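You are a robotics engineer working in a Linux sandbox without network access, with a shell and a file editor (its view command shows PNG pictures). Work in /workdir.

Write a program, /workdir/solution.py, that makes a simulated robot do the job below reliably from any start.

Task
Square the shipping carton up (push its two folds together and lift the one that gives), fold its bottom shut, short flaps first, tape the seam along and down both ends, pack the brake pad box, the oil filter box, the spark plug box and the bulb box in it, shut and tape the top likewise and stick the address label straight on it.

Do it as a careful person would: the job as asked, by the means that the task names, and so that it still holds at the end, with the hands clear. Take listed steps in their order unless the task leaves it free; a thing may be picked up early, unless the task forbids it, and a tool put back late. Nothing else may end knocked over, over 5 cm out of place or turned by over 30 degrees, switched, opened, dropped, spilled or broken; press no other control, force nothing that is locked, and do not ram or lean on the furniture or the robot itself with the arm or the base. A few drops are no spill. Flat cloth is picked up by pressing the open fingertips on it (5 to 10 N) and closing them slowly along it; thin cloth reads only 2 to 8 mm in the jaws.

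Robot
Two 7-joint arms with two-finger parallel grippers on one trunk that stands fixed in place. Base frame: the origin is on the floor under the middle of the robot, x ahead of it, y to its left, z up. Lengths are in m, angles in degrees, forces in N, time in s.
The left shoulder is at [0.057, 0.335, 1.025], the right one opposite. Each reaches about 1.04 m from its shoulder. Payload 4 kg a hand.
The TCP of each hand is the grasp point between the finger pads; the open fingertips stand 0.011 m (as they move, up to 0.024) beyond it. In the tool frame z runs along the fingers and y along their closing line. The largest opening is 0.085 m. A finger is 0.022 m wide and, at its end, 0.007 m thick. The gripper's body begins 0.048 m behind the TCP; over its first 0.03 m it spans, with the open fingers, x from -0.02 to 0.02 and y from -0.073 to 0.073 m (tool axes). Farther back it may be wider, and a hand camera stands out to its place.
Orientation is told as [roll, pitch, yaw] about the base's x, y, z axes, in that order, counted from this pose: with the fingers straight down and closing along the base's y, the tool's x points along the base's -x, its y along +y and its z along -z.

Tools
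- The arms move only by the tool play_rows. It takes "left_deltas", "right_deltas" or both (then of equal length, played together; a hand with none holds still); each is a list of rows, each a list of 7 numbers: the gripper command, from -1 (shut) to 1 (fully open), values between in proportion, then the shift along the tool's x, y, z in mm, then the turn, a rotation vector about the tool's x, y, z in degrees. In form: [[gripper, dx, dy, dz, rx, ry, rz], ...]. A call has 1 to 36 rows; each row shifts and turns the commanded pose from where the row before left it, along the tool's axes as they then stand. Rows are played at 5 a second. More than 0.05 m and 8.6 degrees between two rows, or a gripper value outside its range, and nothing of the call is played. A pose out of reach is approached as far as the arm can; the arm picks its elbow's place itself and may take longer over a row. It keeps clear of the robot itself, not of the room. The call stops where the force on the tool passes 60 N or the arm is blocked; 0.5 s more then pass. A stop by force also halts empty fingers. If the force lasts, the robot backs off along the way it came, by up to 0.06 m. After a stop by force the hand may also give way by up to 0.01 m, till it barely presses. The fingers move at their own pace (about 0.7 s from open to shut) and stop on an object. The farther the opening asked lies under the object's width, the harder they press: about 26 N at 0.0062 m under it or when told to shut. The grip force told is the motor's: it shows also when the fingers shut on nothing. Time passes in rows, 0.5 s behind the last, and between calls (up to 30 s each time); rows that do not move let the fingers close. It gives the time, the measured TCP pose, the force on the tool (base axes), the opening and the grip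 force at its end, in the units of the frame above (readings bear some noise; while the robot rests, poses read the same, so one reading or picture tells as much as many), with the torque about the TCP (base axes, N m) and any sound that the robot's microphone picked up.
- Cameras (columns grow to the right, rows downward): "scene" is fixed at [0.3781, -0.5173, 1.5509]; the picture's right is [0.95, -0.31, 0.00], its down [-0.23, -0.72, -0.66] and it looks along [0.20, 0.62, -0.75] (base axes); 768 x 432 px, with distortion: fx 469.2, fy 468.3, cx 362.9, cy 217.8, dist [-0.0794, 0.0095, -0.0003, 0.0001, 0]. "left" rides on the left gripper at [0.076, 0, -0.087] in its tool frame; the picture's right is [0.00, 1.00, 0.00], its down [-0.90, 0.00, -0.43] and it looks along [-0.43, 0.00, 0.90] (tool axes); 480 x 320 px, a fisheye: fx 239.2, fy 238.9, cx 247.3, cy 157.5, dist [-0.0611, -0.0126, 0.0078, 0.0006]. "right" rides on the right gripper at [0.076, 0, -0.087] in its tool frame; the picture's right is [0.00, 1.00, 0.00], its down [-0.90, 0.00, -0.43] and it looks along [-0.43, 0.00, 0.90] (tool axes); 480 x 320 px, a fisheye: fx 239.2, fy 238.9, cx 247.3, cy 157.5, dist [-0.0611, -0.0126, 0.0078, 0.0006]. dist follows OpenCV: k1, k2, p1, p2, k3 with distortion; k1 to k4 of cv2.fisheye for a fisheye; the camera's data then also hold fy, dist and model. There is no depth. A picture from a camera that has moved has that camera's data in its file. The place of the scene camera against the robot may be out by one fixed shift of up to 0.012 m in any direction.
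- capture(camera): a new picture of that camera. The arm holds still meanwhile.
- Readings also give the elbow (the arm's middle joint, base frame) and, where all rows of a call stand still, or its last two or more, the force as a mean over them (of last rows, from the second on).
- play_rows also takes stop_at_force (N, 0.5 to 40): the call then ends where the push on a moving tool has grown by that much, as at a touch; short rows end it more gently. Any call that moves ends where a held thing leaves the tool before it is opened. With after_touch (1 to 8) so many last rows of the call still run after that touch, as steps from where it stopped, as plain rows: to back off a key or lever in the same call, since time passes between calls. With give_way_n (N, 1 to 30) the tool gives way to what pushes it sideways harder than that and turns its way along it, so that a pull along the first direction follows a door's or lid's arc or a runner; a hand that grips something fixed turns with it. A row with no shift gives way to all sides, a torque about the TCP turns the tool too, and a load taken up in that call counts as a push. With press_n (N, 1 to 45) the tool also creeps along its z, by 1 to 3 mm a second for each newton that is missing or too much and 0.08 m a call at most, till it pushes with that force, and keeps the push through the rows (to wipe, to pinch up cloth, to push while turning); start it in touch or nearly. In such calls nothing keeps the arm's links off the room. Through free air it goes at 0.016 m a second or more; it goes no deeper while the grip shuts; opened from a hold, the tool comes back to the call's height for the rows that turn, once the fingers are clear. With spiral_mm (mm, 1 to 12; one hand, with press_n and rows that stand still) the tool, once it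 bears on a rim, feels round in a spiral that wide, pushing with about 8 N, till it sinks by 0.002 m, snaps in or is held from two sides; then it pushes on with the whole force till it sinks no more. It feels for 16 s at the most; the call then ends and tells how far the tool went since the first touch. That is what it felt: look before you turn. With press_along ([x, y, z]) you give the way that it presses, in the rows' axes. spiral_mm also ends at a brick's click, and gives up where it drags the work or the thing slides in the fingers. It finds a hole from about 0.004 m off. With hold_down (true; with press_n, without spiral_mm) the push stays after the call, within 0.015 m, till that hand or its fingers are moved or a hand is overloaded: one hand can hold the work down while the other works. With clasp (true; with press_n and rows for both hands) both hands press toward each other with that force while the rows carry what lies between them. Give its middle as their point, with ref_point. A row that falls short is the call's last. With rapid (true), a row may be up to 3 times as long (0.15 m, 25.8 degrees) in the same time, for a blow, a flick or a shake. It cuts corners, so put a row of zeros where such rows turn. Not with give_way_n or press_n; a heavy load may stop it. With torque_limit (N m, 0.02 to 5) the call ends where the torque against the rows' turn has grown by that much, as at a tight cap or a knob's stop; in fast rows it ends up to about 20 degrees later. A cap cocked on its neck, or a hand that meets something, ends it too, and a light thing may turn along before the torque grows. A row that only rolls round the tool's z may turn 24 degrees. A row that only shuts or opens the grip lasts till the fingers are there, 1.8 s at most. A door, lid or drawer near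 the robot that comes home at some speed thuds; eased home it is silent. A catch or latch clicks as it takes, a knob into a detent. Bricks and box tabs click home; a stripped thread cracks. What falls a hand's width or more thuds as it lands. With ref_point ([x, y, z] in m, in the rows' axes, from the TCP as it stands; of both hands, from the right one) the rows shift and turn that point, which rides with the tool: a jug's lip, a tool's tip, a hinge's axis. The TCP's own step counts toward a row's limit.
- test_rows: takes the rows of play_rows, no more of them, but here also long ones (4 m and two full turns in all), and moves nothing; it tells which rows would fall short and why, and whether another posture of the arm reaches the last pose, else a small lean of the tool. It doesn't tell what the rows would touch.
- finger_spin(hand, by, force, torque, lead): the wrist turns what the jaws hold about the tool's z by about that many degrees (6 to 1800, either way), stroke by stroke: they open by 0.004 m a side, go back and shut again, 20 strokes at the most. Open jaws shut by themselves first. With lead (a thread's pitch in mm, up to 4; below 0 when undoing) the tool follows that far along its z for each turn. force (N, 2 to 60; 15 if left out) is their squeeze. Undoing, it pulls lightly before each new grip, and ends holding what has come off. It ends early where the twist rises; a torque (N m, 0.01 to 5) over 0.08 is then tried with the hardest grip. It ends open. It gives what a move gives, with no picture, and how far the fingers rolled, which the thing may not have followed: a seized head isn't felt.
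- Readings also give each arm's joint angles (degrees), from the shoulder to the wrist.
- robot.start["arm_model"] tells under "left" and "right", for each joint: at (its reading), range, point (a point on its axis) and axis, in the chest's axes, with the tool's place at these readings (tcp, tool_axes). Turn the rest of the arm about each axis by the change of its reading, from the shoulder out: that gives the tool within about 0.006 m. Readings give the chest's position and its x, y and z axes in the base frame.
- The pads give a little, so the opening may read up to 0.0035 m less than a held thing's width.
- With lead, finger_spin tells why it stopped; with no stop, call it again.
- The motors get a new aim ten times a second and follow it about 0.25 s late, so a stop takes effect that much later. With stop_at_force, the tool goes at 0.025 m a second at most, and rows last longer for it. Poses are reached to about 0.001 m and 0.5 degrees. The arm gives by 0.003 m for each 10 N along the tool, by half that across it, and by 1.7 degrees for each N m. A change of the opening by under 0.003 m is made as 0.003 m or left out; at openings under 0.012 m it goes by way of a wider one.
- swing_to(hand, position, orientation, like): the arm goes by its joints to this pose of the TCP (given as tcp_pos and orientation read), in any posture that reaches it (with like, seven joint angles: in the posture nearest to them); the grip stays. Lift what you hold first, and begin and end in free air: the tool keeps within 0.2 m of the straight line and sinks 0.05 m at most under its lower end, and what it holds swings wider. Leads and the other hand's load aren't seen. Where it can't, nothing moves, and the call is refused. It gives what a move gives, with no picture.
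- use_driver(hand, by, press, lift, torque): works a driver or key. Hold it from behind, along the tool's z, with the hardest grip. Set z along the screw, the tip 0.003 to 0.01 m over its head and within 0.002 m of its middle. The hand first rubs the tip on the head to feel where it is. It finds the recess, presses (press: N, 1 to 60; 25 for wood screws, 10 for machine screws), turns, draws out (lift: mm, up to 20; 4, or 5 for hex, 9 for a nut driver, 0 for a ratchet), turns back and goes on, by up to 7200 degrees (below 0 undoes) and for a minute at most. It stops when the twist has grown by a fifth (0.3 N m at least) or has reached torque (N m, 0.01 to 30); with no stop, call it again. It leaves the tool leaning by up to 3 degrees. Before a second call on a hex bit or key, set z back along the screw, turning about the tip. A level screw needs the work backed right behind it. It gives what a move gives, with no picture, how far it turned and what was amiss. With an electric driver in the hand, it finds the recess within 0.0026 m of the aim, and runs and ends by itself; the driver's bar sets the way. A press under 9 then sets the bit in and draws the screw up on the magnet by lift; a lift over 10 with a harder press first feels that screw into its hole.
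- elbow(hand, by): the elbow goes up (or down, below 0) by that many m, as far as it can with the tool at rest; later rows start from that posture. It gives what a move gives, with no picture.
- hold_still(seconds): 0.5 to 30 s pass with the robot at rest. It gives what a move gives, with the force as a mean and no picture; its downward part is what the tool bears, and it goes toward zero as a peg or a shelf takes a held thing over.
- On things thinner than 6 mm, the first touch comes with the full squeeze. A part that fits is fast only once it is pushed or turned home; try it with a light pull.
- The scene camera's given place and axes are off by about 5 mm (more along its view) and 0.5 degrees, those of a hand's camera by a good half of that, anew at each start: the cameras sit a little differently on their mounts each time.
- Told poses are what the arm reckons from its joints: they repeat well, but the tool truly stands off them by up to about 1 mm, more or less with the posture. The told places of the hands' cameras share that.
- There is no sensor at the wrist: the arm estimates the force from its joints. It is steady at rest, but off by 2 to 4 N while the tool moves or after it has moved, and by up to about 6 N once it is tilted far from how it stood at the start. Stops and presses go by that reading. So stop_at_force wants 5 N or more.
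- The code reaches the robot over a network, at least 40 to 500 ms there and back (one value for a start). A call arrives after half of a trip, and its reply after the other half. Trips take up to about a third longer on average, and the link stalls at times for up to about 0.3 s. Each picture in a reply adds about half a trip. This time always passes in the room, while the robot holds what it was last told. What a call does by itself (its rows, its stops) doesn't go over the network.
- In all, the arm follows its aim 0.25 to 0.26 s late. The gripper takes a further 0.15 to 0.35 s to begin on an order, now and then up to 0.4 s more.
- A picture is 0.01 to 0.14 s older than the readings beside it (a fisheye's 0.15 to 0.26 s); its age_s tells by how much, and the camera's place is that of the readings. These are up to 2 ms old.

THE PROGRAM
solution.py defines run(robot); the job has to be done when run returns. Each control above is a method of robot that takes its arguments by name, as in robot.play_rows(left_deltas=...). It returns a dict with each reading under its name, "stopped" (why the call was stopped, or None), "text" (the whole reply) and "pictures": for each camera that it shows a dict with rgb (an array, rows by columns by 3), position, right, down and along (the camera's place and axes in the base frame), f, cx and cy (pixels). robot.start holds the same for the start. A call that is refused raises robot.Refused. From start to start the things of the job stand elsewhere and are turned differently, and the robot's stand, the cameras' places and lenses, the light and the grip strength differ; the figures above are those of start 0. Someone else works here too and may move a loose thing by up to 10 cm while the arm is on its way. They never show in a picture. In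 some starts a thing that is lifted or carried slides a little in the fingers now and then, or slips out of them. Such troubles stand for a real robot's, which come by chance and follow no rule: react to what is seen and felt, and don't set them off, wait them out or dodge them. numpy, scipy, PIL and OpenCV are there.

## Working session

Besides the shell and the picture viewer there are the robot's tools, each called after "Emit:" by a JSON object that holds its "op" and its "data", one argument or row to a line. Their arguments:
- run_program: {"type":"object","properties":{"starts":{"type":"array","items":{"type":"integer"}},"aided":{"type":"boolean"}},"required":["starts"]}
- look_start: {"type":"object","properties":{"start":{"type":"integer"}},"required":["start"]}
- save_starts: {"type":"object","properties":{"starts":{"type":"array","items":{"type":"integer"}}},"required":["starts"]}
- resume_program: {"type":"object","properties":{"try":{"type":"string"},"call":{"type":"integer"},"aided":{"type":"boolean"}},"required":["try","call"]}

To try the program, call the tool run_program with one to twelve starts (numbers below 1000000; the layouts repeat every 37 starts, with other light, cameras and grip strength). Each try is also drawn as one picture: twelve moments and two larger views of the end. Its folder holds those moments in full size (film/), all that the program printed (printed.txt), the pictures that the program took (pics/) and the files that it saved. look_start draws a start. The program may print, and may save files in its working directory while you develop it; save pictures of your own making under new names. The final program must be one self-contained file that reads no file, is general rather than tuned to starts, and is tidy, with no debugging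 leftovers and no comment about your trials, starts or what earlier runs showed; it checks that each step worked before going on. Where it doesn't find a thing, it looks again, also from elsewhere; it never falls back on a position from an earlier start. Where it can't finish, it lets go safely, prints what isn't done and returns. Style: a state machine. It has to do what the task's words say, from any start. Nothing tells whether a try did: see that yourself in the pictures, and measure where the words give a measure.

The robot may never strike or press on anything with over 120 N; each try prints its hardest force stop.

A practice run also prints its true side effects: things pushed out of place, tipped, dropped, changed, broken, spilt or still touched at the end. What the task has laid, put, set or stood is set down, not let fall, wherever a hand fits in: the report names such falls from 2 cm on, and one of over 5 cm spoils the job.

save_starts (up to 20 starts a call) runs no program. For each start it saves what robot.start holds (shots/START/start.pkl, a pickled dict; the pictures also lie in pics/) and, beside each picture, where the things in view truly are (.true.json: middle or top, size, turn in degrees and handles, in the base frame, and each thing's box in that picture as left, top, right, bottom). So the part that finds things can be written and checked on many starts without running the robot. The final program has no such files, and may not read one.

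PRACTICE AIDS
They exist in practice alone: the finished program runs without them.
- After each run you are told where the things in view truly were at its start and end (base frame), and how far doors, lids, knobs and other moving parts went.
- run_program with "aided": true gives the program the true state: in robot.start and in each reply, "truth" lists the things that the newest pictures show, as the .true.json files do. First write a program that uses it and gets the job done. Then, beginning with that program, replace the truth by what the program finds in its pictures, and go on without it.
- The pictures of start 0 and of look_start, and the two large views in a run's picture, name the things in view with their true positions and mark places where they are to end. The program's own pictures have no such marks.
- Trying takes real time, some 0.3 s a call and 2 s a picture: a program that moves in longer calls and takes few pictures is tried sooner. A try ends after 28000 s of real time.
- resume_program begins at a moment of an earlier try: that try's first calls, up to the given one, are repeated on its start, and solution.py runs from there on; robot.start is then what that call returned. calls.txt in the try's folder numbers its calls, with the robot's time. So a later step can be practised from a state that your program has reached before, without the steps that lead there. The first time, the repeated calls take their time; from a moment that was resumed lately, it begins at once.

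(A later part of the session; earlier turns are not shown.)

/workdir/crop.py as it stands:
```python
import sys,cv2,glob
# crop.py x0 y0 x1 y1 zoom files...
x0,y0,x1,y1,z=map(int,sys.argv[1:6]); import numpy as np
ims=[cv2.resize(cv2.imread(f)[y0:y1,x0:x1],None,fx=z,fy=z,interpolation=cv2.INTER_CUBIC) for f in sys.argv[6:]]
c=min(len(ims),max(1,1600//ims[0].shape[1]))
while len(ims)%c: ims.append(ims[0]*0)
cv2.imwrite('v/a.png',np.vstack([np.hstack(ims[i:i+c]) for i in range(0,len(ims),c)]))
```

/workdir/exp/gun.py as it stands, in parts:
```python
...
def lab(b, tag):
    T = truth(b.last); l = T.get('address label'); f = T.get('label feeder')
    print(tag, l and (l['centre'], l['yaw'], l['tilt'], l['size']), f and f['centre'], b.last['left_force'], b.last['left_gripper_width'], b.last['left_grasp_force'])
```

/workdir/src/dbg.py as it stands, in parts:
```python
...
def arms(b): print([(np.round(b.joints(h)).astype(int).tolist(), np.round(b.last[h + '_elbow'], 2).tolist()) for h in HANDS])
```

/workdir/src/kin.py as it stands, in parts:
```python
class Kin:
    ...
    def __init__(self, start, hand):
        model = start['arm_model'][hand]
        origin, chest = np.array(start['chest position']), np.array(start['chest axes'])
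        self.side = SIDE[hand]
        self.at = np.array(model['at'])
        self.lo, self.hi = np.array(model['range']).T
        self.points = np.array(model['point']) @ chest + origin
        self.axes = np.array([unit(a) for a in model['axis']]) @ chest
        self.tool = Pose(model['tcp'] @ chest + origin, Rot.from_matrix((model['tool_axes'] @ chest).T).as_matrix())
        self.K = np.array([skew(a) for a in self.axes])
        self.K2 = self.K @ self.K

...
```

View /workdir/v/a.png

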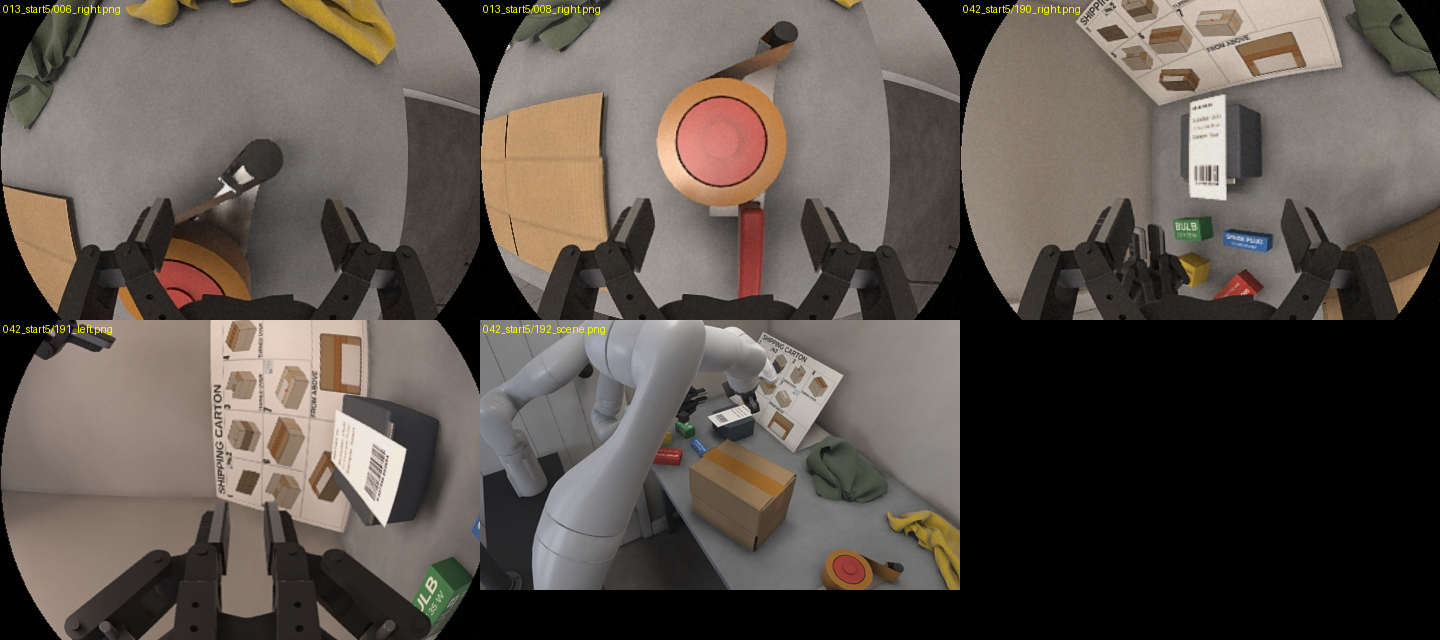

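```bash
mkdir -p /workdir/old && cd /workdir && cp -r src old/ && cat > src/base.py <<'E'
"""Squares up, folds, tapes, packs, shuts and labels a shipping carton with two arms.

The job is a state machine (class Job). Each state looks, acts, checks what it did and names the next state.
Lengths are in metres and angles in degrees.
"""
import re

import cv2
import numpy as np
from scipy.ndimage import map_coordinates
from scipy.optimize import least_squares
from scipy.spatial.transform import Rotation as Rot

X, Y, Z = np.eye(3)
SIDE = {'left': 1, 'right': -1}
TABLE = 0.740
OPEN = 0.085
MAX_STRAIN = 10

# The carton's frame lies in the middle of its walls: x across the seam, y along it, z up.
BOARD = 0.0035
HALF_WIDTH, HALF_LENGTH = 0.0785, 0.1135
FLAP = 0.076
LONG_HINGE, SHORT_HINGE = 0.0483, 0.0445
LID = 0.050
OPEN_END = LONG_HINGE + FLAP

BOXES = {  # colour and size
    'brake pad box': ('red', (0.090, 0.052, 0.030)),
    'oil filter box': ('yellow', (0.052, 0.052, 0.048)),
    'spark plug box': ('blue', (0.085, 0.026, 0.026)),
    'bulb box': ('green', (0.070, 0.042, 0.038)),
}
LABEL = (0.160, 0.072)
FEEDER = (0.118, 0.120, 0.075)


class Trouble(Exception):
    """A step did not go as it should."""


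# ---------------------------------------------------------------- geometry

def vec(*values):
    return np.array(values, float)


def unit(v):
    return np.asarray(v, float) / np.linalg.norm(v)


def sind(angle):
    return np.sin(np.radians(angle))


def cosd(angle):
    return np.cos(np.radians(angle))


def wrap(angle, period=360):
    return (np.asarray(angle) + period / 2) % period - period / 2


def skew(a):
    return np.array([[0, -a[2], a[1]], [a[2], 0, -a[0]], [-a[1], a[0], 0]])


def turn(axis, angle):
    return cv2.Rodrigues(unit(axis) * np.radians(angle))[0]


def rotvec(R):
    return cv2.Rodrigues(R)[0].ravel()


def axes(z, x):
    """The orientation with this z axis and its x axis as near to x as can be."""
    z = unit(z)
    x = unit(x - z * (z @ x))
    return np.column_stack([x, np.cross(z, x), z])


FINGERS_DOWN = axes(-Z, -X)


class Pose:
    """A place and an orientation; for a hand also its opening w (None: as it is)."""

    def __init__(self, p, R=np.eye(3), w=None):
        self.p, self.R, self.w = np.array(p, float), np.array(R, float), w

    def __matmul__(self, other):
        if isinstance(other, Pose):
            return Pose(self.p + self.R @ other.p, self.R @ other.R, other.w)
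        return self.p + np.asarray(other, float) @ self.R.T

    def __add__(self, shift):
        return Pose(self.p + shift, self.R, self.w)

    @property
    def yaw(self):
        return np.degrees(np.arctan2(self.R[1, 0], self.R[0, 0]))

    def inv(self):
        return Pose(-self.R.T @ self.p, self.R.T)

    def back(self, distance):
        return self + -distance * self.R[:, 2]

    def at_height(self, z):
        return Pose([*self.p[:2], z], self.R, self.w)

    def jaws(self, w):
        return Pose(self.p, self.R, w)

    def turned(self, axis, angle):
        return Pose(self.p, turn(axis, angle) @ self.R, self.w)


def level(x, y, z, yaw=0.0):
    return Pose([x, y, z], turn(Z, yaw))


def steps(a, b, shift, angle):
    """How many steps of at most this shift and angle lead from pose a to pose b."""
    turned = np.degrees(np.linalg.norm(rotvec(a.R.T @ b.R)))
    return max(1, int(np.ceil(max(np.linalg.norm(b.p - a.p) / shift, turned / angle) - 1e-6)))


def between(a, b, n):
    """n evenly spaced poses after a, ending at b."""
    whole, w = rotvec(a.R.T @ b.R), a.w if b.w is None else b.w
    return [Pose(a.p + (b.p - a.p) * k / n, a.R @ cv2.Rodrigues(whole * k / n)[0], w) for k in range(1, n + 1)]


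# ---------------------------------------------------------------- the hand

CAMERA = Pose([0.076, 0, -0.087], axes([-0.43, 0, 0.903], Y))


def tip_reach(w):
    """How far the fingertips stand beyond the TCP at opening w."""
    return 0.024 - 0.057 * (1 - np.sqrt(1 - ((w / 2 - 0.006) / 0.057) ** 2))


def tip_at(point, R, w, x=0.0, y=0.0):
    """The hand's pose that puts the spot (x, y) of the fingertips' end plane at the point."""
    return Pose(point - R @ vec(x, y, tip_reach(w)), R, w)


def touching(point, normal, R, w):
    """The hand's pose in which the fingertips just touch, at the point, a face with this outward normal."""
    x, y, _ = -np.clip(R.T @ normal * 20, -1, 1)
    return tip_at(point, R, w, 0.011 * x, (w / 2 + 0.007) * y)


def looking(eye, target, down=-X):
    """The pose of the open hand whose camera looks from the eye at the target."""
    along = np.subtract(target, eye)
    return (Pose(eye, axes(along, np.cross(down, along))) @ CAMERA.inv()).jaws(OPEN)


E
cat > src/cam.py <<'E'
# ---------------------------------------------------------------- seeing

HUES = {'brown': (32, 9), 'red': (4, 13), 'yellow': (49, 9), 'green': (130, 22), 'blue': (214, 20)}


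def grow(mask, pixels):
    """The mask widened by so many pixels (narrowed, below 0)."""
    kernel = cv2.getStructuringElement(cv2.MORPH_ELLIPSE, (2 * abs(pixels) + 1,) * 2)
    return (cv2.dilate if pixels > 0 else cv2.erode)(mask.astype(np.uint8), kernel) > 0


def at_pixels(image, px, order=0):
    return map_coordinates(image, [px[..., 1], px[..., 0]], order=order, mode='nearest')


class View:
    """A picture of a hand's fisheye camera."""

    def __init__(self, picture, grey=None, mount=np.zeros(6)):
        self.rgb = cv2.GaussianBlur(np.asarray(picture['rgb'], np.float32), (0, 0), 0.7) + 1
        self.told = Pose(picture['position'], axes(picture['along'], vec(*picture['right'])))
        self.f, self.c = vec(picture['f'], picture['fy']), vec(picture['cx'], picture['cy'])
        self.dist = vec(*picture['dist'])
        self.mount = mount
        self.grey = self.table_colour() if grey is None else grey
        self.hue, self.saturation, self.value = cv2.split(cv2.cvtColor(self.rgb / self.grey, cv2.COLOR_RGB2HSV))
        u, v = np.meshgrid(*((np.arange(n) - c) / f for n, c, f in zip(self.hue.shape[::-1], self.c, self.f)))
        fingers = (v > 0.14) & (abs(u) > 0.28) & (abs(u) < 0.4 + v) | (v > 0.53)
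        self.clear = ~fingers & (np.hypot(u, v) < 0.98)
        self.clear[[0, 1, -2, -1]] = self.clear[:, [0, 1, -2, -1]] = False

    def table_colour(self):
        """The table's grey as this camera shows it; it sets white balance and brightness."""
        spots = np.stack(np.meshgrid(np.linspace(0.5, 0.8, 30), np.linspace(-0.4, 0.45, 80), TABLE), -1)
        px = self.project(spots.reshape(-1, 3))
        rgb = np.stack([at_pixels(plane, px) for plane in cv2.split(self.rgb)], -1)
        rgb = rgb[(rgb.min(1) > 0.5 * np.median(rgb)) & (rgb.max(1) < 1.45 * rgb.min(1))]
        return np.median(rgb / rgb.mean(1, keepdims=True), 0) * np.median(rgb)

    def camera(self, mount=None):
        """The camera's pose, corrected by how it sits on its mount (shift and rotation vector)."""
        mount = self.mount if mount is None else mount
        return self.told @ Pose(mount[:3], cv2.Rodrigues(mount[3:])[0])

    def project(self, points, mount=None):
        q = self.camera(mount).inv() @ points
        r = np.maximum(np.hypot(q[..., 0], q[..., 1]), 1e-9)
        angle = np.arctan2(r, q[..., 2])
        bent = angle * np.polyval([*self.dist[::-1], 1], np.minimum(angle, 1.3) ** 2)
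        return q[..., :2] * (bent / r)[..., None] * self.f + self.c

    def on_level(self, px, z):
        """The points at height z that these pixels show."""
        K = np.array([[self.f[0], 0, self.c[0]], [0, self.f[1], self.c[1]], [0, 0, 1]])
        xy = cv2.fisheye.undistortPoints(np.array(px, float).reshape(-1, 1, 2), K, self.dist).reshape(-1, 2)
        camera = self.camera()
        rays = np.c_[xy, np.ones(len(xy))] @ camera.R.T
        return camera.p + rays * ((z - camera.p[2]) / np.minimum(rays[:, 2:], -1e-3))

    def coloured(self, colour):
        """The pixels of this colour, out to where its strength has fallen by half."""
        if colour == 'white':
            brightest = cv2.dilate(self.value, np.ones((5, 5)))
            darkest = cv2.erode(self.value, np.ones((5, 5)))
            edge = np.minimum((brightest + darkest) / 2, 0.85 * brightest)
            return (self.saturation < 0.17) & (brightest > 1.4) & (self.value > edge)
        hue, width = HUES[colour]
        chroma = self.saturation * self.value * (abs(wrap(self.hue - hue)) < width)
        return (self.saturation > 0.16) & (chroma > 0.09) & (chroma > 0.5 * cv2.dilate(chroma, np.ones((5, 5))))

    def patch(self, colour, near, reach):
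        """The larger blobs of this colour round a point, with their print filled in."""
        mask = grow(grow(self.coloured(colour), 2), -2).astype(np.uint8)
        blobs = []
        for outline in cv2.findContours(mask, cv2.RETR_EXTERNAL, cv2.CHAIN_APPROX_NONE)[0]:
            area = cv2.contourArea(outline)
            if area > 40 and np.linalg.norm(self.on_level(outline.mean(0), near[2])[0] - near) < reach:
                blobs.append((area, outline))
        least = 0.15 * max((area for area, _ in blobs), default=0)
        kept = [outline for area, outline in blobs if area > least]
        return Patch(self, cv2.drawContours(np.zeros_like(mask), kept, -1, 1, cv2.FILLED))


class Patch:
    """The pixels of a view that are taken to show one thing."""

    def __init__(self, view, mask):
        self.view, self.mask = view, mask > 0
        inside, outside = (cv2.distanceTransform(m, cv2.DIST_L2, 5) for m in (mask, 1 - mask))
        self.distance = np.clip(np.where(self.mask, 0.5 - inside, outside - 0.5), -99, 99)

    def drawn(self, px, zoom=1):
        """The pixels that faces with these borders cover."""
        canvas = np.zeros(np.multiply(self.mask.shape, zoom), np.uint8)
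        for face in np.round(px * zoom * 8).astype(np.int32):
            cv2.fillPoly(canvas, [face], 1, shift=3)
        return canvas > 0

    def on_outline(self, px):
        """Which points of the faces' borders lie on the visible outline of the whole."""
        return ~at_pixels(grow(self.drawn(px, 3), -2), 3 * px) & at_pixels(self.view.clear, px)

    def offset(self, px, z):
        """The level shift that brings the middle of these faces onto the patch's middle."""
        masks = [m & self.view.clear for m in (self.mask, self.drawn(px))]
        if not all(m.any() for m in masks):
            return np.zeros(2)
        seen, drawn = self.view.on_level([np.argwhere(m).mean(0)[::-1] for m in masks], z)
        return (seen - drawn)[:2]


def borders(faces, n=8):
    """Points along the borders of four-cornered faces."""
    f = np.arange(n)[:, None] / n
    return (faces[:, :, None] * (1 - f) + np.roll(faces, -1, 1)[:, :, None] * f).reshape(len(faces), -1, 3)


def fit_outline(patches, pixels, guess, spread, scales=(8, 2, 1)):
    """Fits a model's outline to the patches' outlines.

    pixels(x) gives the model's borders in each patch's view, spread how far x may stray from the guess.
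    Returns x and the share of the outline that matches.
    """
    def misses(u):
        return np.concatenate([at_pixels(patch.distance, px[chosen], 1)
                               for patch, px, chosen in zip(patches, pixels(guess + u * spread), outlines)])

    def cost(u):
        miss = misses(u)
        return np.r_[np.sign(miss) * scale * np.sqrt(np.log1p((miss / scale) ** 2)), u]

    def slopes(u):
        here = cost(u)
        return np.column_stack([(cost(u + step) - here) / 0.004 for step in 0.004 * np.eye(len(u))])

    u = np.zeros(len(guess))
    for scale in scales:
        outlines = [patch.on_outline(px) for patch, px in zip(patches, pixels(guess + u * spread))]
        if sum(chosen.sum() for chosen in outlines) < 20:
            return guess, 0.0
        u = least_squares(cost, u, slopes, max_nfev=12, ftol=1e-3).x
    return guess + u * spread, np.mean(abs(misses(u)) < 2)


def locate(patches, shape, near, yaws=None, joints=(), play=()):
    """Finds a thing that stands level at the height of the pose near.

    shape(*joints) gives its faces; the joints may stray by play.
    Returns its pose, its joints and the share of its outline that matches.
    """
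    def pixels(x):
        points = level(x[0], x[1], near.p[2], x[2]) @ borders(shape(*x[3:]))
        return [patch.view.project(points) for patch in patches]

    def centred(x):
        for _ in range(2):
            x[:2] += np.mean([patch.offset(px, near.p[2]) for patch, px in zip(patches, pixels(x))], 0)
        return x

    def mismatch(x):
        return sum(((patch.drawn(px) ^ patch.mask) & patch.view.clear).sum() for patch, px in zip(patches, pixels(x)))

    guesses = [np.r_[near.p[:2], near.yaw, joints]]
    guesses += [centred(np.r_[near.p[:2], near.yaw + yaw, joints]) for yaw in yaws or (0,)]
    fits = [fit_outline(patches, pixels, guess, np.r_[0.05, 0.05, 20, play])
            for guess in sorted(guesses, key=mismatch)[:2]]
    x, match = max(fits, key=lambda fit: fit[1])
    return level(x[0], x[1], near.p[2], x[2]), x[3:], match


E
cat > src/shapes.py <<'E'
# ---------------------------------------------------------------- the things' shapes

def prism(ring, shift):
    """The side faces that a ring of points sweeps."""
    ring = np.array(ring, float)
    after = np.roll(ring, -1, 0)
    return np.stack([ring, after, after + shift, ring + shift], 1)


def cuboid(size, middle=np.zeros(3)):
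    ring = middle + np.array([[1, 1, -1], [-1, 1, -1], [-1, -1, -1], [1, -1, -1]]) * size / 2
    return np.concatenate([prism(ring, size[2] * Z), [ring, ring + size[2] * Z]])


def flat_shape():
    """The flat carton; its frame lies on the table, midway between its two folds."""
    ring = [[-OPEN_END, y, z] for y, z in ((0.185, 0.001), (0.185, 0.007), (0.035, 0.0125),
                                           (-0.185, 0.0125), (-0.185, 0.006), (-0.035, 0.001))]
    return prism(ring, 2 * OPEN_END * X)


E
cat > dev.py <<'E'
for _f in ('base','kin','cam','shapes'): exec(open('/workdir/src/%s.py'%_f).read())
import pickle, json, glob, sys, time
from PIL import Image
np.set_printoptions(precision=4,suppress=True,linewidth=170)
def pic(f):
    d=json.load(open(f.replace('.png','.json'))); d['rgb']=np.array(Image.open(f).convert('RGB')); return d
def load(f,grey=None): return View(pic(f),grey)
def tile(ims,cols,f='/workdir/v/a.png'):
    h=max(i.shape[0] for i in ims); w=max(i.shape[1] for i in ims); rows=(len(ims)+cols-1)//cols
    W=np.zeros((rows*h,cols*w,3),np.uint8)
    for k,i in enumerate(ims):
        if i.ndim==2: i=np.dstack([i]*3)
        W[h*(k//cols):h*(k//cols)+i.shape[0],w*(k%cols):w*(k%cols)+i.shape[1]]=i
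    Image.fromarray(W).save(f)
def truths(n):
    T={}
    for f in glob.glob('/workdir/shots/%d/pics/*.true.json'%n):
        for t in json.load(open(f))['things']: T[t['name']]=t
    return T
def overlay(patch,pts):
    im=np.clip(patch.view.rgb,0,255).astype(np.uint8); im[patch.mask&~grow(patch.mask,-1)]=(255,0,255)
    px=patch.view.project(pts)
    for p in px[patch.on_outline(px)]: cv2.circle(im,tuple(np.round(p).astype(int).tolist()),1,(0,255,255),-1)
    return im
def flat_true(T):
    t=T['shipping carton back wall']; yaw=np.degrees(np.arctan2(-t['axis'][1],-t['axis'][0]))
    if 'shipping carton left wall' in T:
        d=vec(*T['shipping carton left wall']['centre'])-t['pivot']; yaw=np.degrees(np.arctan2(-d[0],d[1]))
    return level(*t['centre'][:2],TABLE,yaw)@Pose([0,0.075,0])
E
cat > t.py <<'E'
from dev import *
E=[];B={k:[] for k in BOXES}; ims=[]; t0=time.time()
for n in range(37):
    T=truths(n)
    for cam in SIDE:
        v=load('shots/%d/pics/000_%s.png'%(n,cam))
        if cam=='right' and 'shipping carton back wall' in T:
            near=level(0.6,-0.05,TABLE); p=v.patch('brown',near.p,0.25)
            P,_,m=locate([p],flat_shape,near,range(-30,31,15)); C=flat_true(T)
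            E.append([*(P.p-C.p)[:2]*1000,P.yaw-C.yaw,m])
            if m<0.9: ims.append(overlay(p,P@borders(flat_shape())))
        if cam=='left':
          for k,(c,s) in BOXES.items():
            near=level(0.6,0.3,TABLE+s[2]/2); p=v.patch(c,near.p,0.25)
            P,_,m=locate([p],lambda:cuboid(s),near,range(0,180,15))
            B[k].append([*(P.p-T[k]['centre'])[:2]*1000,wrap(P.yaw-T[k]['yaw'],90 if 'oil' in k else 180),m])
            if m<0.85 or abs(B[k][-1][2])>4: ims.append(overlay(p,P@borders(cuboid(s)))); print(n,k,np.round(B[k][-1],2))
print(time.time()-t0)
for k,a in [('flat',E),*B.items()]:
    a=np.array(a); print(k,len(a),'mean',a.mean(0).round(2),'sd',a.std(0).round(2),'min',a.min(0).round(2),'max',a.max(0).round(2))
if ims: tile(ims[:6],3)
E
python3 t.py
```

```text
5 bulb box [ 7.8  -2.04 -4.67  0.73]
6 bulb box [ 0.15 -2.44 -3.28  0.83]
8 bulb box [ 9.69 -2.14 -8.17  0.62]
11 bulb box [ 8.42 -0.76  2.33  0.76]
12 bulb box [10.15 -3.6   1.68  0.62]
13 bulb box [-1.65 -4.16 -4.5   0.89]
15 spark plug box [-6.29 -2.39  2.46  0.82]
17 bulb box [2.1  0.29 3.46 0.78]
18 bulb box [ 1.54  1.91 -1.11  0.75]
19 bulb box [ 2.29 -0.77 -3.06  0.82]
25 spark plug box [1.44 0.85 1.62 0.85]
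25 bulb box [ 4.85  0.83 -5.28  0.72]
32 spark plug box [22.69  2.95 42.6   1.  ]
35 bulb box [ 7.26 -9.36 -3.4   0.84]
36 spark plug box [ 1.64 -5.24 -2.74  0.78]
36 bulb box [ 3.17 -2.23  2.85  0.71]
24.110938549041748
flat 34 mean [-0.43  1.24  0.27  0.85] sd [2.24 3.21 0.45 0.14] min [-3.91 -5.94 -0.71  0.58] max [6.   9.05 1.45 1.  ]
brake pad box 37 mean [ 0.9  -2.34 -0.07  0.99] sd [3.3  3.   0.92 0.02] min [-5.64 -8.55 -3.03  0.9 ] max [9.86 4.08 1.56 1.  ]
oil filter box 37 mean [ 0.73 -1.34 -0.    1.  ] sd [3.13 2.81 0.88 0.01] min [-5.78 -7.57 -2.11  0.92] max [8.07 5.75 2.25 1.  ]
spark plug box 37 mean [ 2.74 -3.07  1.12  0.96] sd [5.   3.8  7.12 0.06] min [ -6.29 -13.31  -3.63   0.78] max [22.69  3.77 42.6   1.  ]
bulb box 37 mean [ 3.45 -1.38 -0.6   0.9 ] sd [3.55 3.1  2.65 0.11] min [-5.14 -9.36 -8.17  0.62] max [10.47  6.59  3.55  1.  ]
```

View /workdir/v/a.png

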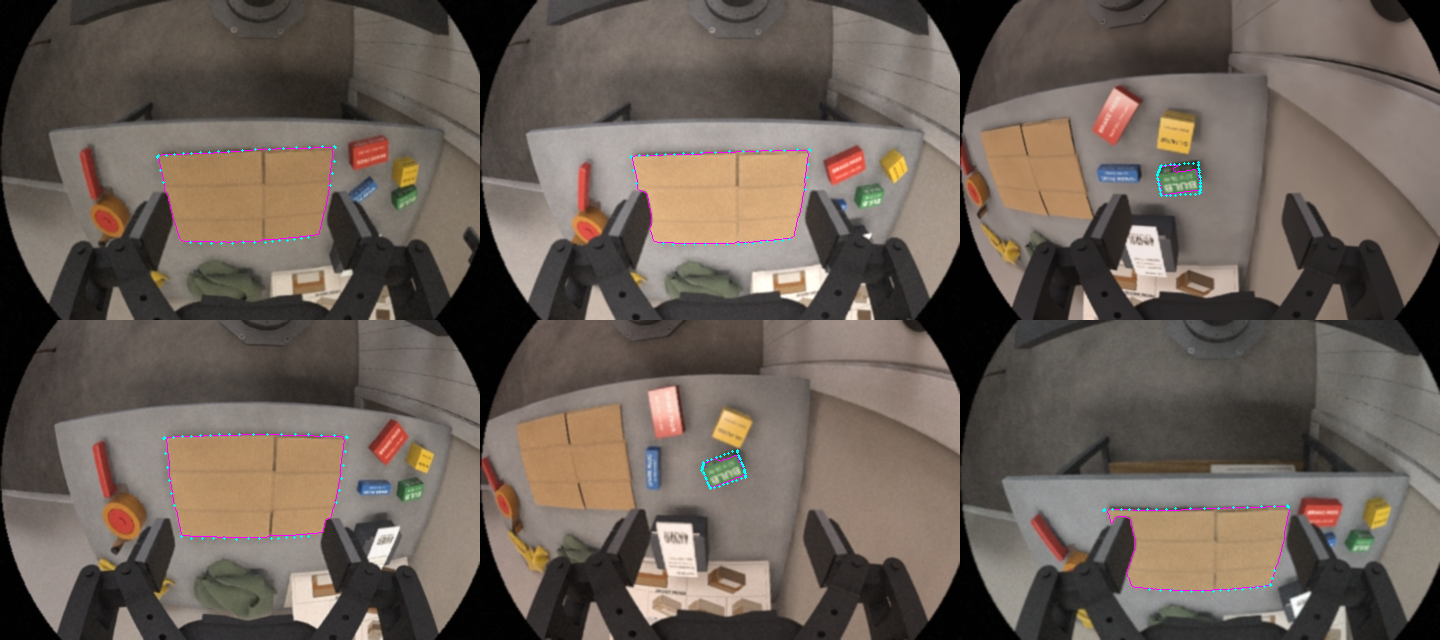

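```bash
cd /workdir; cat > t.py <<'E'
from dev import *
def fs(a=0.1243,b=0.185,c=0.1243):
    return np.array([[[-a,-b,0.0105],[a,-b,0.0105],[a,0.035,0.0105],[-a,0.035,0.0105]],[[-c,0.035,0.0105],[c,0.035,0.0105],[c,b,0.007],[-c,b,0.007]]])+vec(0,0,0.001)
for cam in SIDE:
  E=[]
  for n in range(37):
    T=truths(n); v=load('shots/%d/pics/000_%s.png'%(n,cam))
    if 'shipping carton back wall' not in T: continue
    C=flat_true(T); p=v.patch('brown',C.p,0.15)
    P,j,m=locate([p],fs,C,None,(0.1243,0.185,0.1243),(0.01,0.01,0.01))
    E.append([*(P.p-C.p)[:2]*1000,P.yaw-C.yaw,*j*1000,m])
  a=np.array(E); print(len(a),'mean',a.mean(0).round(2),'sd',a.std(0).round(2))
E
python3 t.py; python3 crop.py 130 90 380 240 4 shots/5/pics/000_right.png
```

```text
34 mean [  0.04  -1.02   0.6  124.93 185.56 123.76   1.  ] sd [3.42 4.99 0.29 1.17 1.95 1.64 0.01]
34 mean [ -3.24   0.4    0.71 124.69 182.73 123.53   0.97] sd [2.54 2.81 0.42 1.29 2.13 1.42 0.02]
```

View /workdir/v/a.png

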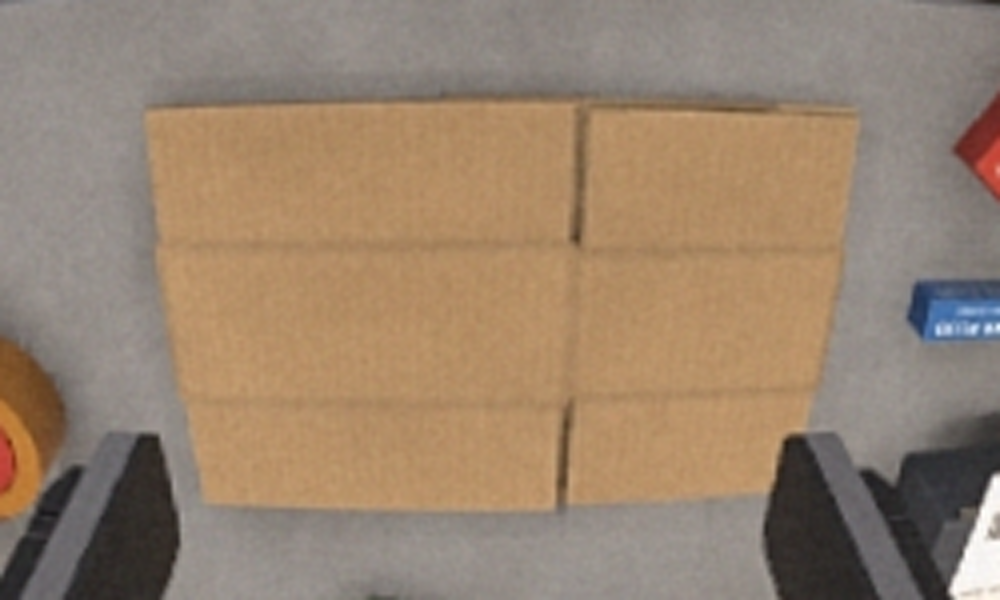

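```bash
cd /workdir; cat > src/shapes.py <<'E'
# ---------------------------------------------------------------- the things' shapes, as four-cornered faces

def prism(ring, shift):
    """The faces of a convex prism over a ring of points."""
    ring = np.array(ring, float)
    after = np.roll(ring, -1, 0)
    base = np.stack([ring[:-1], ring[1:], ring[-2::-1], ring[:0:-1]], 1)[:len(ring) // 2 - 1]
    return np.concatenate([np.stack([ring, after, after + shift, ring + shift], 1), base, base + shift])


def cuboid(size, middle=np.zeros(3)):
    return prism(middle + np.array([[1, 1, -1], [-1, 1, -1], [-1, -1, -1], [1, -1, -1]]) * size / 2, size[2] * Z)


def carton_shape(upper=(0, 0, 0, 0), lower=0, shear=90):
    """The carton with its flaps folded in by these angles; upper goes -x, -y, +x, +y."""
    across, along = (HALF_WIDTH - BOARD) * vec(sind(shear), -cosd(shear), 0), (HALF_LENGTH - BOARD) * Y
    corners = [along - across, -along - across, across - along, across + along]
    faces = []
    for a, b, hinge, angle in zip(corners, corners[1:] + corners[:1], (LONG_HINGE, SHORT_HINGE) * 2, upper):
        run = unit(b - a)
        out = np.cross(run, Z)
        panels = [(-hinge * Z, Z, 2 * hinge, 0)]
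        panels += [(hinge * end, cosd(fold) * end - sind(fold) * out, FLAP, 0.002)
                   for end, fold in ((Z, angle), (-Z, lower))]
        for root, rise, height, inset in panels:
            foot = np.array([a + inset * run, b - inset * run]) + root + BOARD / 2 * out
            middle = np.concatenate([foot, foot[::-1] + height * rise])
            faces += [middle + side * BOARD / 2 * np.cross(run, rise) for side in (1, -1)]
    return np.array(faces)


def lying_shape(shear):
    """The carton on its long wall; the frame lies on the table under its middle."""
    return Pose((BOARD + (HALF_WIDTH - BOARD) * sind(shear)) * Z, turn(Y, -90)) @ carton_shape(shear=shear)


def flat_shape():
    return lying_shape(2)


def gun_shape():
    """The tape gun's red parts, hub and handle; its frame lies in the roller, x away from the handle."""
    hub = [[-0.103 + 0.0355 * cosd(a), 0.0605 + 0.0355 * sind(a), 0.026] for a in range(0, 360, 20)]
    return np.concatenate([prism(hub, 0.002 * Z), cuboid((0.132, 0.022, 0.030), vec(-0.228, 0.0335, 0))])


def label_shape():
    return cuboid((*LABEL, 0))[-1:]


E
python3 - <<'E'
s=open('/workdir/src/cam.py').read()
s=s.replace('''def at_pixels(''','''def blobs(mask, gap=2):
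    """The outer contours of a mask whose narrow gaps are closed."""
    closed = grow(grow(mask, gap), -gap).astype(np.uint8)
    return cv2.findContours(closed, cv2.RETR_EXTERNAL, cv2.CHAIN_APPROX_NONE)[0]


def filled(contours, shape):
    return cv2.drawContours(np.zeros(shape, np.uint8), contours, -1, 1, cv2.FILLED)


def at_pixels(''')
a=s.index("    def patch(self"); b=s.index("class Patch")
s=s[:a]+'''    def patch(self, colour, near, reach, convex=False):
        """The larger blobs of this colour round a point."""
        found = [blob for blob in blobs(self.coloured(colour)) if cv2.contourArea(blob) > 40
                 and np.linalg.norm(self.on_level(blob.mean(0), near[2])[0] - near) < reach]
        least = 0.15 * max(map(cv2.contourArea, found), default=0)
        found = [blob for blob in found if cv2.contourArea(blob) > least]
        if convex and found:
            found = [cv2.convexHull(np.concatenate(found))]
        return Patch(self, filled(found, self.hue.shape))


'''+s[b:]
s=s.replace('''        return ~at_pixels(grow(self.drawn(px, 3), -2), 3 * px) & at_pixels(self.view.clear, px)''','''        canvas = self.drawn(px, 2)
        inner = grow(filled(blobs(canvas, 4), canvas.shape), -1)
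        return ~at_pixels(inner, 2 * px) & at_pixels(self.view.clear, px)''')
s=s.replace("(chroma > 0.09)","(chroma > 0.06)")
open('/workdir/src/cam.py','w').write(s)
E
sed -i 's/@Pose(\[0,0.075,0\])/@Pose([0.0007,0.075,0])/; s/    if .shipping carton left wall. in T:/    if 0:/' dev.py
cat > t.py <<'E'
from dev import *
E=[];B={k:[] for k in [*BOXES,'label']}; ims=[]; t0=time.time()
for n in range(37):
    T=truths(n)
    for cam in SIDE:
        v=load('shots/%d/pics/000_%s.png'%(n,cam))
        if cam=='right' and 'shipping carton back wall' in T:
            near=level(0.6,-0.05,TABLE); p=v.patch('brown',near.p,0.25)
            P,_,m=locate([p],flat_shape,near,range(-30,31,15)); C=flat_true(T)
            E.append([*(P.p-C.p)[:2]*1000,P.yaw-C.yaw,m])
            if m<0.9: ims.append(overlay(p,P@borders(flat_shape())))
            if n in (1,5,2):
                near=level(0.78,-0.43,0.769); p=v.patch('red',near@vec(-.16,.04,0),0.25)
                P,_,m=locate([p],gun_shape,near,range(-45,46,15)); print(n,'gun',P.p,P.yaw,m); ims.append(overlay(p,P@borders(gun_shape())))
        if cam=='left':
          if 'address label' in T:
            t=T['address label']; near=level(*t['centre'])+vec(0.02,0.02,0); p=v.patch('white',near.p,0.07,True)
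            P,_,m=locate([p],label_shape,near,range(-45,46,15)); B['label'].append([*(P.p-t['centre'])[:2]*1000,wrap(P.yaw-t['yaw']-90,180),m])
            if n<3: ims.append(overlay(p,P@borders(label_shape())))
          for k,(c,s) in BOXES.items():
            near=level(0.6,0.3,TABLE+s[2]/2); p=v.patch(c,near.p,0.25,True)
            P,_,m=locate([p],lambda:cuboid(s),near,range(0,180,15))
            B[k].append([*(P.p-T[k]['centre'])[:2]*1000,wrap(P.yaw-T[k]['yaw'],90 if 'oil' in k else 180),m])
            if m<0.8 or abs(B[k][-1][2])>4: ims.append(overlay(p,P@borders(cuboid(s)))); print(n,k,np.round(B[k][-1],2))
print(time.time()-t0)
for k,a in [('flat',E),*B.items()]:
    a=np.array(a); print(k,len(a),'mean',a.mean(0).round(2),'sd',a.std(0).round(2),'min',a.min(0).round(2),'max',a.max(0).round(2))
if ims: tile(ims[:6],3)
E
python3 t.py
```

```text
1 gun [ 0.8257 -0.5321  0.769 ] -17.908463147821344 1.0
2 gun [ 0.7738 -0.4079  0.769 ] 26.69741552385333 0.9921465968586387
4 bulb box [ 7.55  6.42 -4.95  0.97]
5 gun [ 0.7815 -0.4357  0.769 ] 1.043479315405637 0.8576923076923076
6 brake pad box [-3.35 -1.15 -4.45  1.  ]
8 bulb box [ 8.32 -2.14 -6.39  0.77]
12 bulb box [12.36 -3.89  2.13  0.74]
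23 spark plug box [ 36.06  12.16 -75.48   0.55]
32 spark plug box [ 9.46 -6.34 -6.13  1.  ]
33 spark plug box [46.87 24.78 73.46  0.46]
25.735260725021362
flat 34 mean [-3.43  0.38  0.88  0.94] sd [6.53 4.12 6.4  0.15] min [-35.8  -10.26  -6.22   0.33] max [ 4.71 16.5  37.1   1.  ]
brake pad box 37 mean [ 0.81 -2.19 -0.1   1.  ] sd [3.26 2.99 1.15 0.01] min [-5.87 -8.77 -4.45  0.97] max [9.56 4.14 2.11 1.  ]
oil filter box 37 mean [ 0.55 -1.36 -0.06  1.  ] sd [3.12 2.81 0.94 0.  ] min [-6.04 -7.7  -2.15  1.  ] max [7.76 5.68 1.73 1.  ]
spark plug box 37 mean [ 4.28 -2.2  -0.21  0.95] sd [ 9.66  6.09 17.42  0.12] min [ -6.04 -12.52 -75.48   0.46] max [46.87 24.78 73.46  1.  ]
bulb box 37 mean [ 2.88 -1.43 -0.18  0.97] sd [3.73 3.13 2.13 0.06] min [-5.73 -9.87 -6.39  0.74] max [12.36  6.42  3.56  1.  ]
label 37 mean [15.8  20.09 26.49  0.05] sd [13.51  8.68 33.18  0.14] min [-34.49 -12.85 -47.     0.  ] max [30.8  39.52 75.37  0.64]
```

View /workdir/v/a.png

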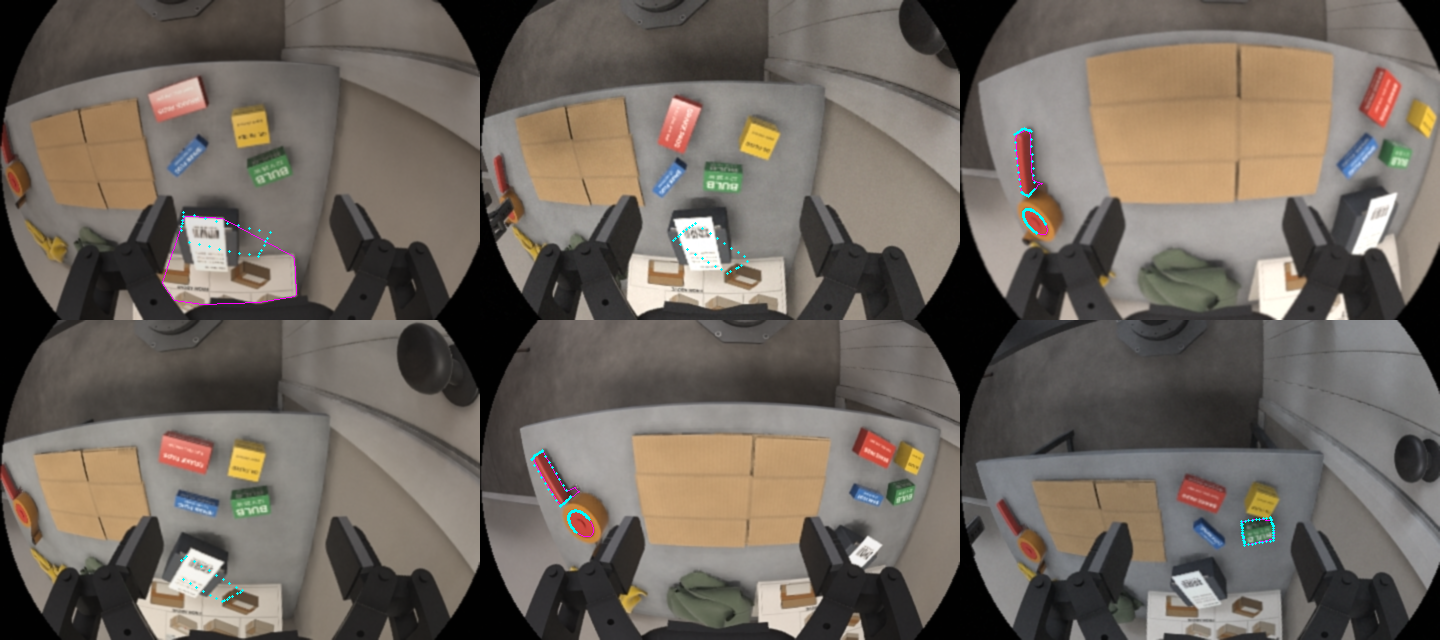

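```bash
cd /workdir; cat exp/e12.py; for r in 031 032 033 034 035 036 037 038 039 040 041; do echo "# $r"; cut -c1-210 runs/${r}_start5/printed.txt | sed -E 's/Kbf.*C=/C=/; s/\| l e=[^F]*/|l /; s/\| r e=[^F]*/|r /' | head -14; done | head -120; ls runs/040_start5
```

```text
def run(robot):
    b = Bot(robot); b.holding.add('right')
    S = Pose([0.574, -0.081, 0.916], turn(Z, 20))
    b.move(left=b.cmd['left'] + 0.008 * Z)
    def go(s, z, L):
        b.move(right=gun(S, s, z, L), speed=0.06)
        if 'heard' in b.last['text']: print('   at', s, z, L, b.last['right_force'])
        return 'snap' in b.last['text']
    for L in range(40, -35, -5):
        if go(0.171 + 0.0605 * cosd(L) - 0.103 * sind(L), -0.085, L): break
    snap(b, 'left')
    print('again'); print([k for k in b.last])
    go(0.16, -0.02, 54); go(0.119, -0.02, 54); go(0.119, -0.045, 54); go(0.15, -0.045, 54); snap(b, 'left')
    for z in np.arange(-0.05, -0.12, -0.005):
        if go(0.13, z, 50): break
    snap(b, 'left')
# 031
straddle t=134.7 |l F=[-1.8, 0.3, 7.8] | C=[0.492, -0.077, 0.864] -92 90
turned t=137.6 |l F=[-2.0, -0.7, 4.5] | C=[0.49, -0.1, 0.864] -79 90
free t=140.0 | C=[0.493, -0.105, 0.864] -72 90
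Traceback (most recent call last):
  File "solution.py", line 249, in run
    snap(b, 'right'); G = gun_true(truth(b.last)); H = G @ HOLD
                          ~~~~~~~~^^^^^^^^^^^^^^^
  File "solution.py", line 233, in gun_true
    t = T['red tape gun']; R = turn(Z, t['yaw'])
        ~^^^^^^^^^^^^^^^^
# 032
grip droop 0.2 pry 0.6 [-235.   33.   -0.] 0.022 40.4
lift droop -0.1 pry 0.6 [-235.   33.   -0.] 0.022 41.6
up droop 0.4 pry 0.2 [-235.   33.   -0.] 0.022 40.9
Traceback (most recent call last):
  File "solution.py", line 255, in run
    b.reach(right=path); rep(b, 'ready'); arms(b)
    ~~~~~~~^^^^^^^^^^^^
  File "solution.py", line 118, in reach
    if c > best + 1: s.swing(h, path[0], q)
                     ~~~~~~~^^^^^^^^^^^^^^^
# 033
[([20, 25, -22, 91, 7, 41, 6], [0.22, 0.28, 1.41]), ([-70, 42, -56, 91, -26, 52, 26], [0.15, -0.6, 1.34])]
  swing right 157.9 [ -62.   18.  -65.  111.  -57.   10. -105.] 
ready droop 0.6 pry 0.6 [-234.   34.    1.] 0.022 40.7
[([20, 25, -22, 91, 7, 41, 6], [0.22, 0.28, 1.41]), ([-62, 18, -65, 111, -57, 10, -105], [0.11, -0.44, 1.43])]
1.9821328026445508 [ 53.7102  57.7087 -42.5187  82.9493 -74.5287 -99.9999 -70.9271]
held t=161.9 |l F=[-2.0, 0.3, 20.3] |r F=[0.6, 0.6, -4.6] | C=[0.497, -0.103, 0.864] -72 90
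# 034
near t=164.2 |l F=[-2.1, 0.2, 19.7] |r F=[-0.7, -0.2, -4.0] | C=[0.497, -0.103, 0.864] -72 90
in t=165.6 |l F=[-2.1, 0.1, 19.8] |r F=[1.4, -0.3, -5.2] | C=[0.497, -0.103, 0.864] -72 90
in t=166.5 |l F=[-2.1, 0.2, 19.7] |r F=[1.4, -3.8, -5.0] | C=[0.497, -0.103, 0.864] -72 90
  ! 167.3 ['heard: rip']
in t=167.3 |l F=[-2.3, 0.3, 19.8] |r F=[2.0, -5.2, -4.0] | C=[0.497, -0.103, 0.864] -72 90
in droop 1.1 pry 1.0 [-234.   33.    1.] 0.022 41.1
  ! 169.6 ['heard: rip']
up t=169.6 |l F=[-2.3, 0.6, 19.9] |r F=[1.6, -3.1, -5.1] | C=[0.497, -0.103, 0.864] -72 90
  ! 172.2 ['heard: rip']
corner t=172.2 |l F=[-2.2, 0.3, 19.9] |r F=[3.0, -3.4, -1.5] | C=[0.497, -0.103, 0.864] -72 90
  ! 175.7 ['heard: rip']
top t=175.7 |l F=[-1.8, -0.1, 19.3] |r F=[0.8, -2.1, 4.7] | C=[0.498, -0.103, 0.864] -72 90
top droop -1.2 pry -0.6 [-234.   34.   -2.] 0.022 40.8
# 035
  ! 178.1 ['stopped in row 4 (left hand): the held thing left the tool; the commanded pose is now the measured one']
side t=182.0 |l F=[-3.0, 2.4, 13.2] |r F=[0.5, 0.4, 4.2] | C=[0.495, -0.104, 0.864] -72 90
[([15, 51, -12, 54, -16, 76, -34], [0.37, 0.25, 1.29]), ([-36, 16, -71, 118, -72, -25, -99], [0.14, -0.4, 1.43])]
  ! 189.4 ['heard: rip, rip']
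top t=189.4 |l F=[0.1, 0.1, 10.2] |r F=[0.6, -1.1, 0.1] | C=[0.495, -0.105, 0.864] -71 90
top droop -6.3 pry 1.4 [-235.   33.   -7.] 0.0223 40.6
  ! 190.9 ['right hand out of reach, approached as far as the arm can: row 2 (row 2: the arm would meet the other arm; short by 0.003 m and 0.0 degrees)']
corner t=190.9 |l F=[-0.1, 0.2, 10.4] |r F=[0.8, -1.5, -0.1] | C=[0.495, -0.105, 0.864] -71 90
down t=192.3 |l F=[-0.6, 0.2, 10.4] |r F=[1.4, 1.1, 9.0] | C=[0.495, -0.105, 0.864] -71 90
down t=194.6 |l F=[-0.8, 0.1, 10.4] |r F=[1.1, 1.3, 11.2] | C=[0.495, -0.105, 0.864] -71 90
down droop -9.4 pry 19.3 [-235.   16.  -11.] 0.0308 40.9
[([15, 50, -12, 54, -16, 76, -34], [0.37, 0.25, 1.29]), ([55, 59, -39, 83, -74, -101, -68], [0.27, -0.04, 1.25])]
tilt52 t=196.3 |r F=[-0.7, 1.7, 10.2] | C=[0.495, -0.105, 0.864] -71 90
tilt46 t=197.8 |r F=[0.7, 1.0, 12.4] | C=[0.495, -0.105, 0.864] -71 90
# 036
  ! 178.1 ['stopped in row 4 (left hand): the held thing left the tool; the commanded pose is now the measured one']
side t=181.9 |l F=[-2.7, 2.3, 14.4] |r F=[1.2, 1.2, 4.0] | C=[0.495, -0.104, 0.864] -72 90
[([13, 59, -14, 39, -17, 90, -34], [0.41, 0.25, 1.24]), ([-36, 16, -71, 118, -72, -25, -99], [0.14, -0.4, 1.43])]
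  ! 189.3 ['heard: rip, rip, rip, rip']
top t=189.3 |l F=[-2.4, 2.2, 14.5] |r F=[0.1, 0.3, -0.7] | C=[0.496, -0.103, 0.864] -72 90
top droop -1.9 pry 1.0 [-235.   33.   -2.] 0.022 41.0
corner t=190.7 |l F=[-1.9, 2.3, 14.5] |r F=[-0.7, 2.7, -0.6] | C=[0.496, -0.103, 0.864] -72 90
  ! 192.2 ['heard: rip']
down t=192.2 |l F=[-0.7, 0.8, 14.0] |r F=[-1.1, 3.4, -4.1] | C=[0.497, -0.105, 0.864] -71 90
  ! 194.4 ['heard: rip']
down t=194.4 |l F=[-0.6, 0.3, 13.9] |r F=[-0.6, 4.7, -4.1] | C=[0.497, -0.105, 0.864] -71 90
down droop -1.8 pry -0.5 [-234.   34.   -2.] 0.022 40.5
[([13, 59, -14, 39, -17, 89, -34], [0.41, 0.25, 1.24]), ([52, 57, -42, 86, -75, -98, -75], [0.28, -0.06, 1.26])]
tilt48 t=196.1 |r F=[-1.7, 4.6, -5.4] | C=[0.497, -0.106, 0.864] -71 90
# 037
out t=201.7 |r F=[-0.2, 1.0, -3.6] | C=[0.498, -0.109, 0.864] -71 90
out t=203.3 |r F=[-0.1, -0.3, -4.5] | C=[0.498, -0.109, 0.864] -71 90
out t=205.2 |r F=[-0.2, -0.1, -4.3] | C=[0.498, -0.109, 0.864] -71 90
out t=208.3 |r F=[-0.5, -0.9, -5.3] | C=[0.498, -0.109, 0.864] -71 90
# 038
side t=210.9 |l F=[-2.7, 5.5, 40.3] |r F=[0.8, -0.9, -4.7] | C=[0.501, -0.106, 0.864] -70 90
0.15 -0.06 50 t=214.8 |r F=[0.0, -1.2, -4.6] | C=[0.501, -0.106, 0.864] -70 90
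0.1255 -0.065 45 t=216.6 |r F=[-0.3, 0.2, -4.6] | C=[0.501, -0.106, 0.864] -70 90
0.13 -0.065 30 t=218.7 |r F=[-0.6, 6.4, -1.0] | C=[0.501, -0.106, 0.864] -70 90
0.13 -0.078 33 t=220.1 |r F=[-2.2, 8.3, 2.9] | C=[0.501, -0.106, 0.864] -70 90
0.13 -0.09 42 t=222.0 |r F=[-0.6, 2.9, -2.1] | C=[0.501, -0.106, 0.864] -70 90
0.15 -0.06 50 t=224.1 |r F=[0.0, 0.1, -4.0] | C=[0.501, -0.106, 0.864] -70 90
# 039
0.14854 -0.11 42 t=226.6 |r F=[-0.9, 0.9, -4.0] | C=[0.5, -0.107, 0.864] -70 90
  ! 228.3 ['heard: snap']
0.14854 -0.15 42 t=228.3 |r F=[0.8, 0.4, -4.8] | C=[0.5, -0.107, 0.864] -70 90
0.183802 -0.15 25 t=229.7 |r F=[0.0, 0.1, -6.2] | C=[0.5, -0.107, 0.864] -70 90
0.214195 -0.15 10 t=231.2 |r F=[0.3, -0.9, -5.0] | C=[0.5, -0.107, 0.864] -70 90
0.241747 -0.15 -5 t=232.6 |r F=[0.3, -1.5, -5.1] | C=[0.5, -0.107, 0.864] -70 90
0.264579 -0.13 -20 t=233.9 |r F=[0.2, 0.4, -4.9] | C=[0.5, -0.107, 0.864] -70 90
0.28 -0.05 -30 t=236.1 |r F=[1.4, -1.0, -6.1] | C=[0.5, -0.107, 0.864] -70 90
0.3 0.03 -30 t=238.3 |r F=[1.3, 0.0, -4.2] | C=[0.5, -0.107, 0.864] -70 90
# 040
  ! 232.0 ['heard: snap']
   at 0.21269510675754477 -0.085 10 [0.0, -0.3, -5.0]
again
['stopped', 'text', 'clock', 'left_tcp_pos', 'left_orientation', 'left_force', 'left_wrist_torque', 'left_gripper_width', 'left_grasp_force', 'left_joint angles', 'left_elbow', 'right_tcp_pos', 'right_orientati
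  ! 234.3 ['right hand out of reach, approached as far as the arm can: row 7 (row 7: the arm would meet the other arm; short by 0.011 m and 6.0 degrees)']
  ! 236.0 ['heard: rip']
   at 0.119 -0.02 54 [0.4, -0.2, -4.6]
# 041
Traceback (most recent call last):
  File "solution.py", line 259, in run
    b.reach(right=[H + 0.2 * Z, H]); rep(b, 'over'); arms(b)
calls.txt
film
film.png
pics
printed.txt
solution.py
```

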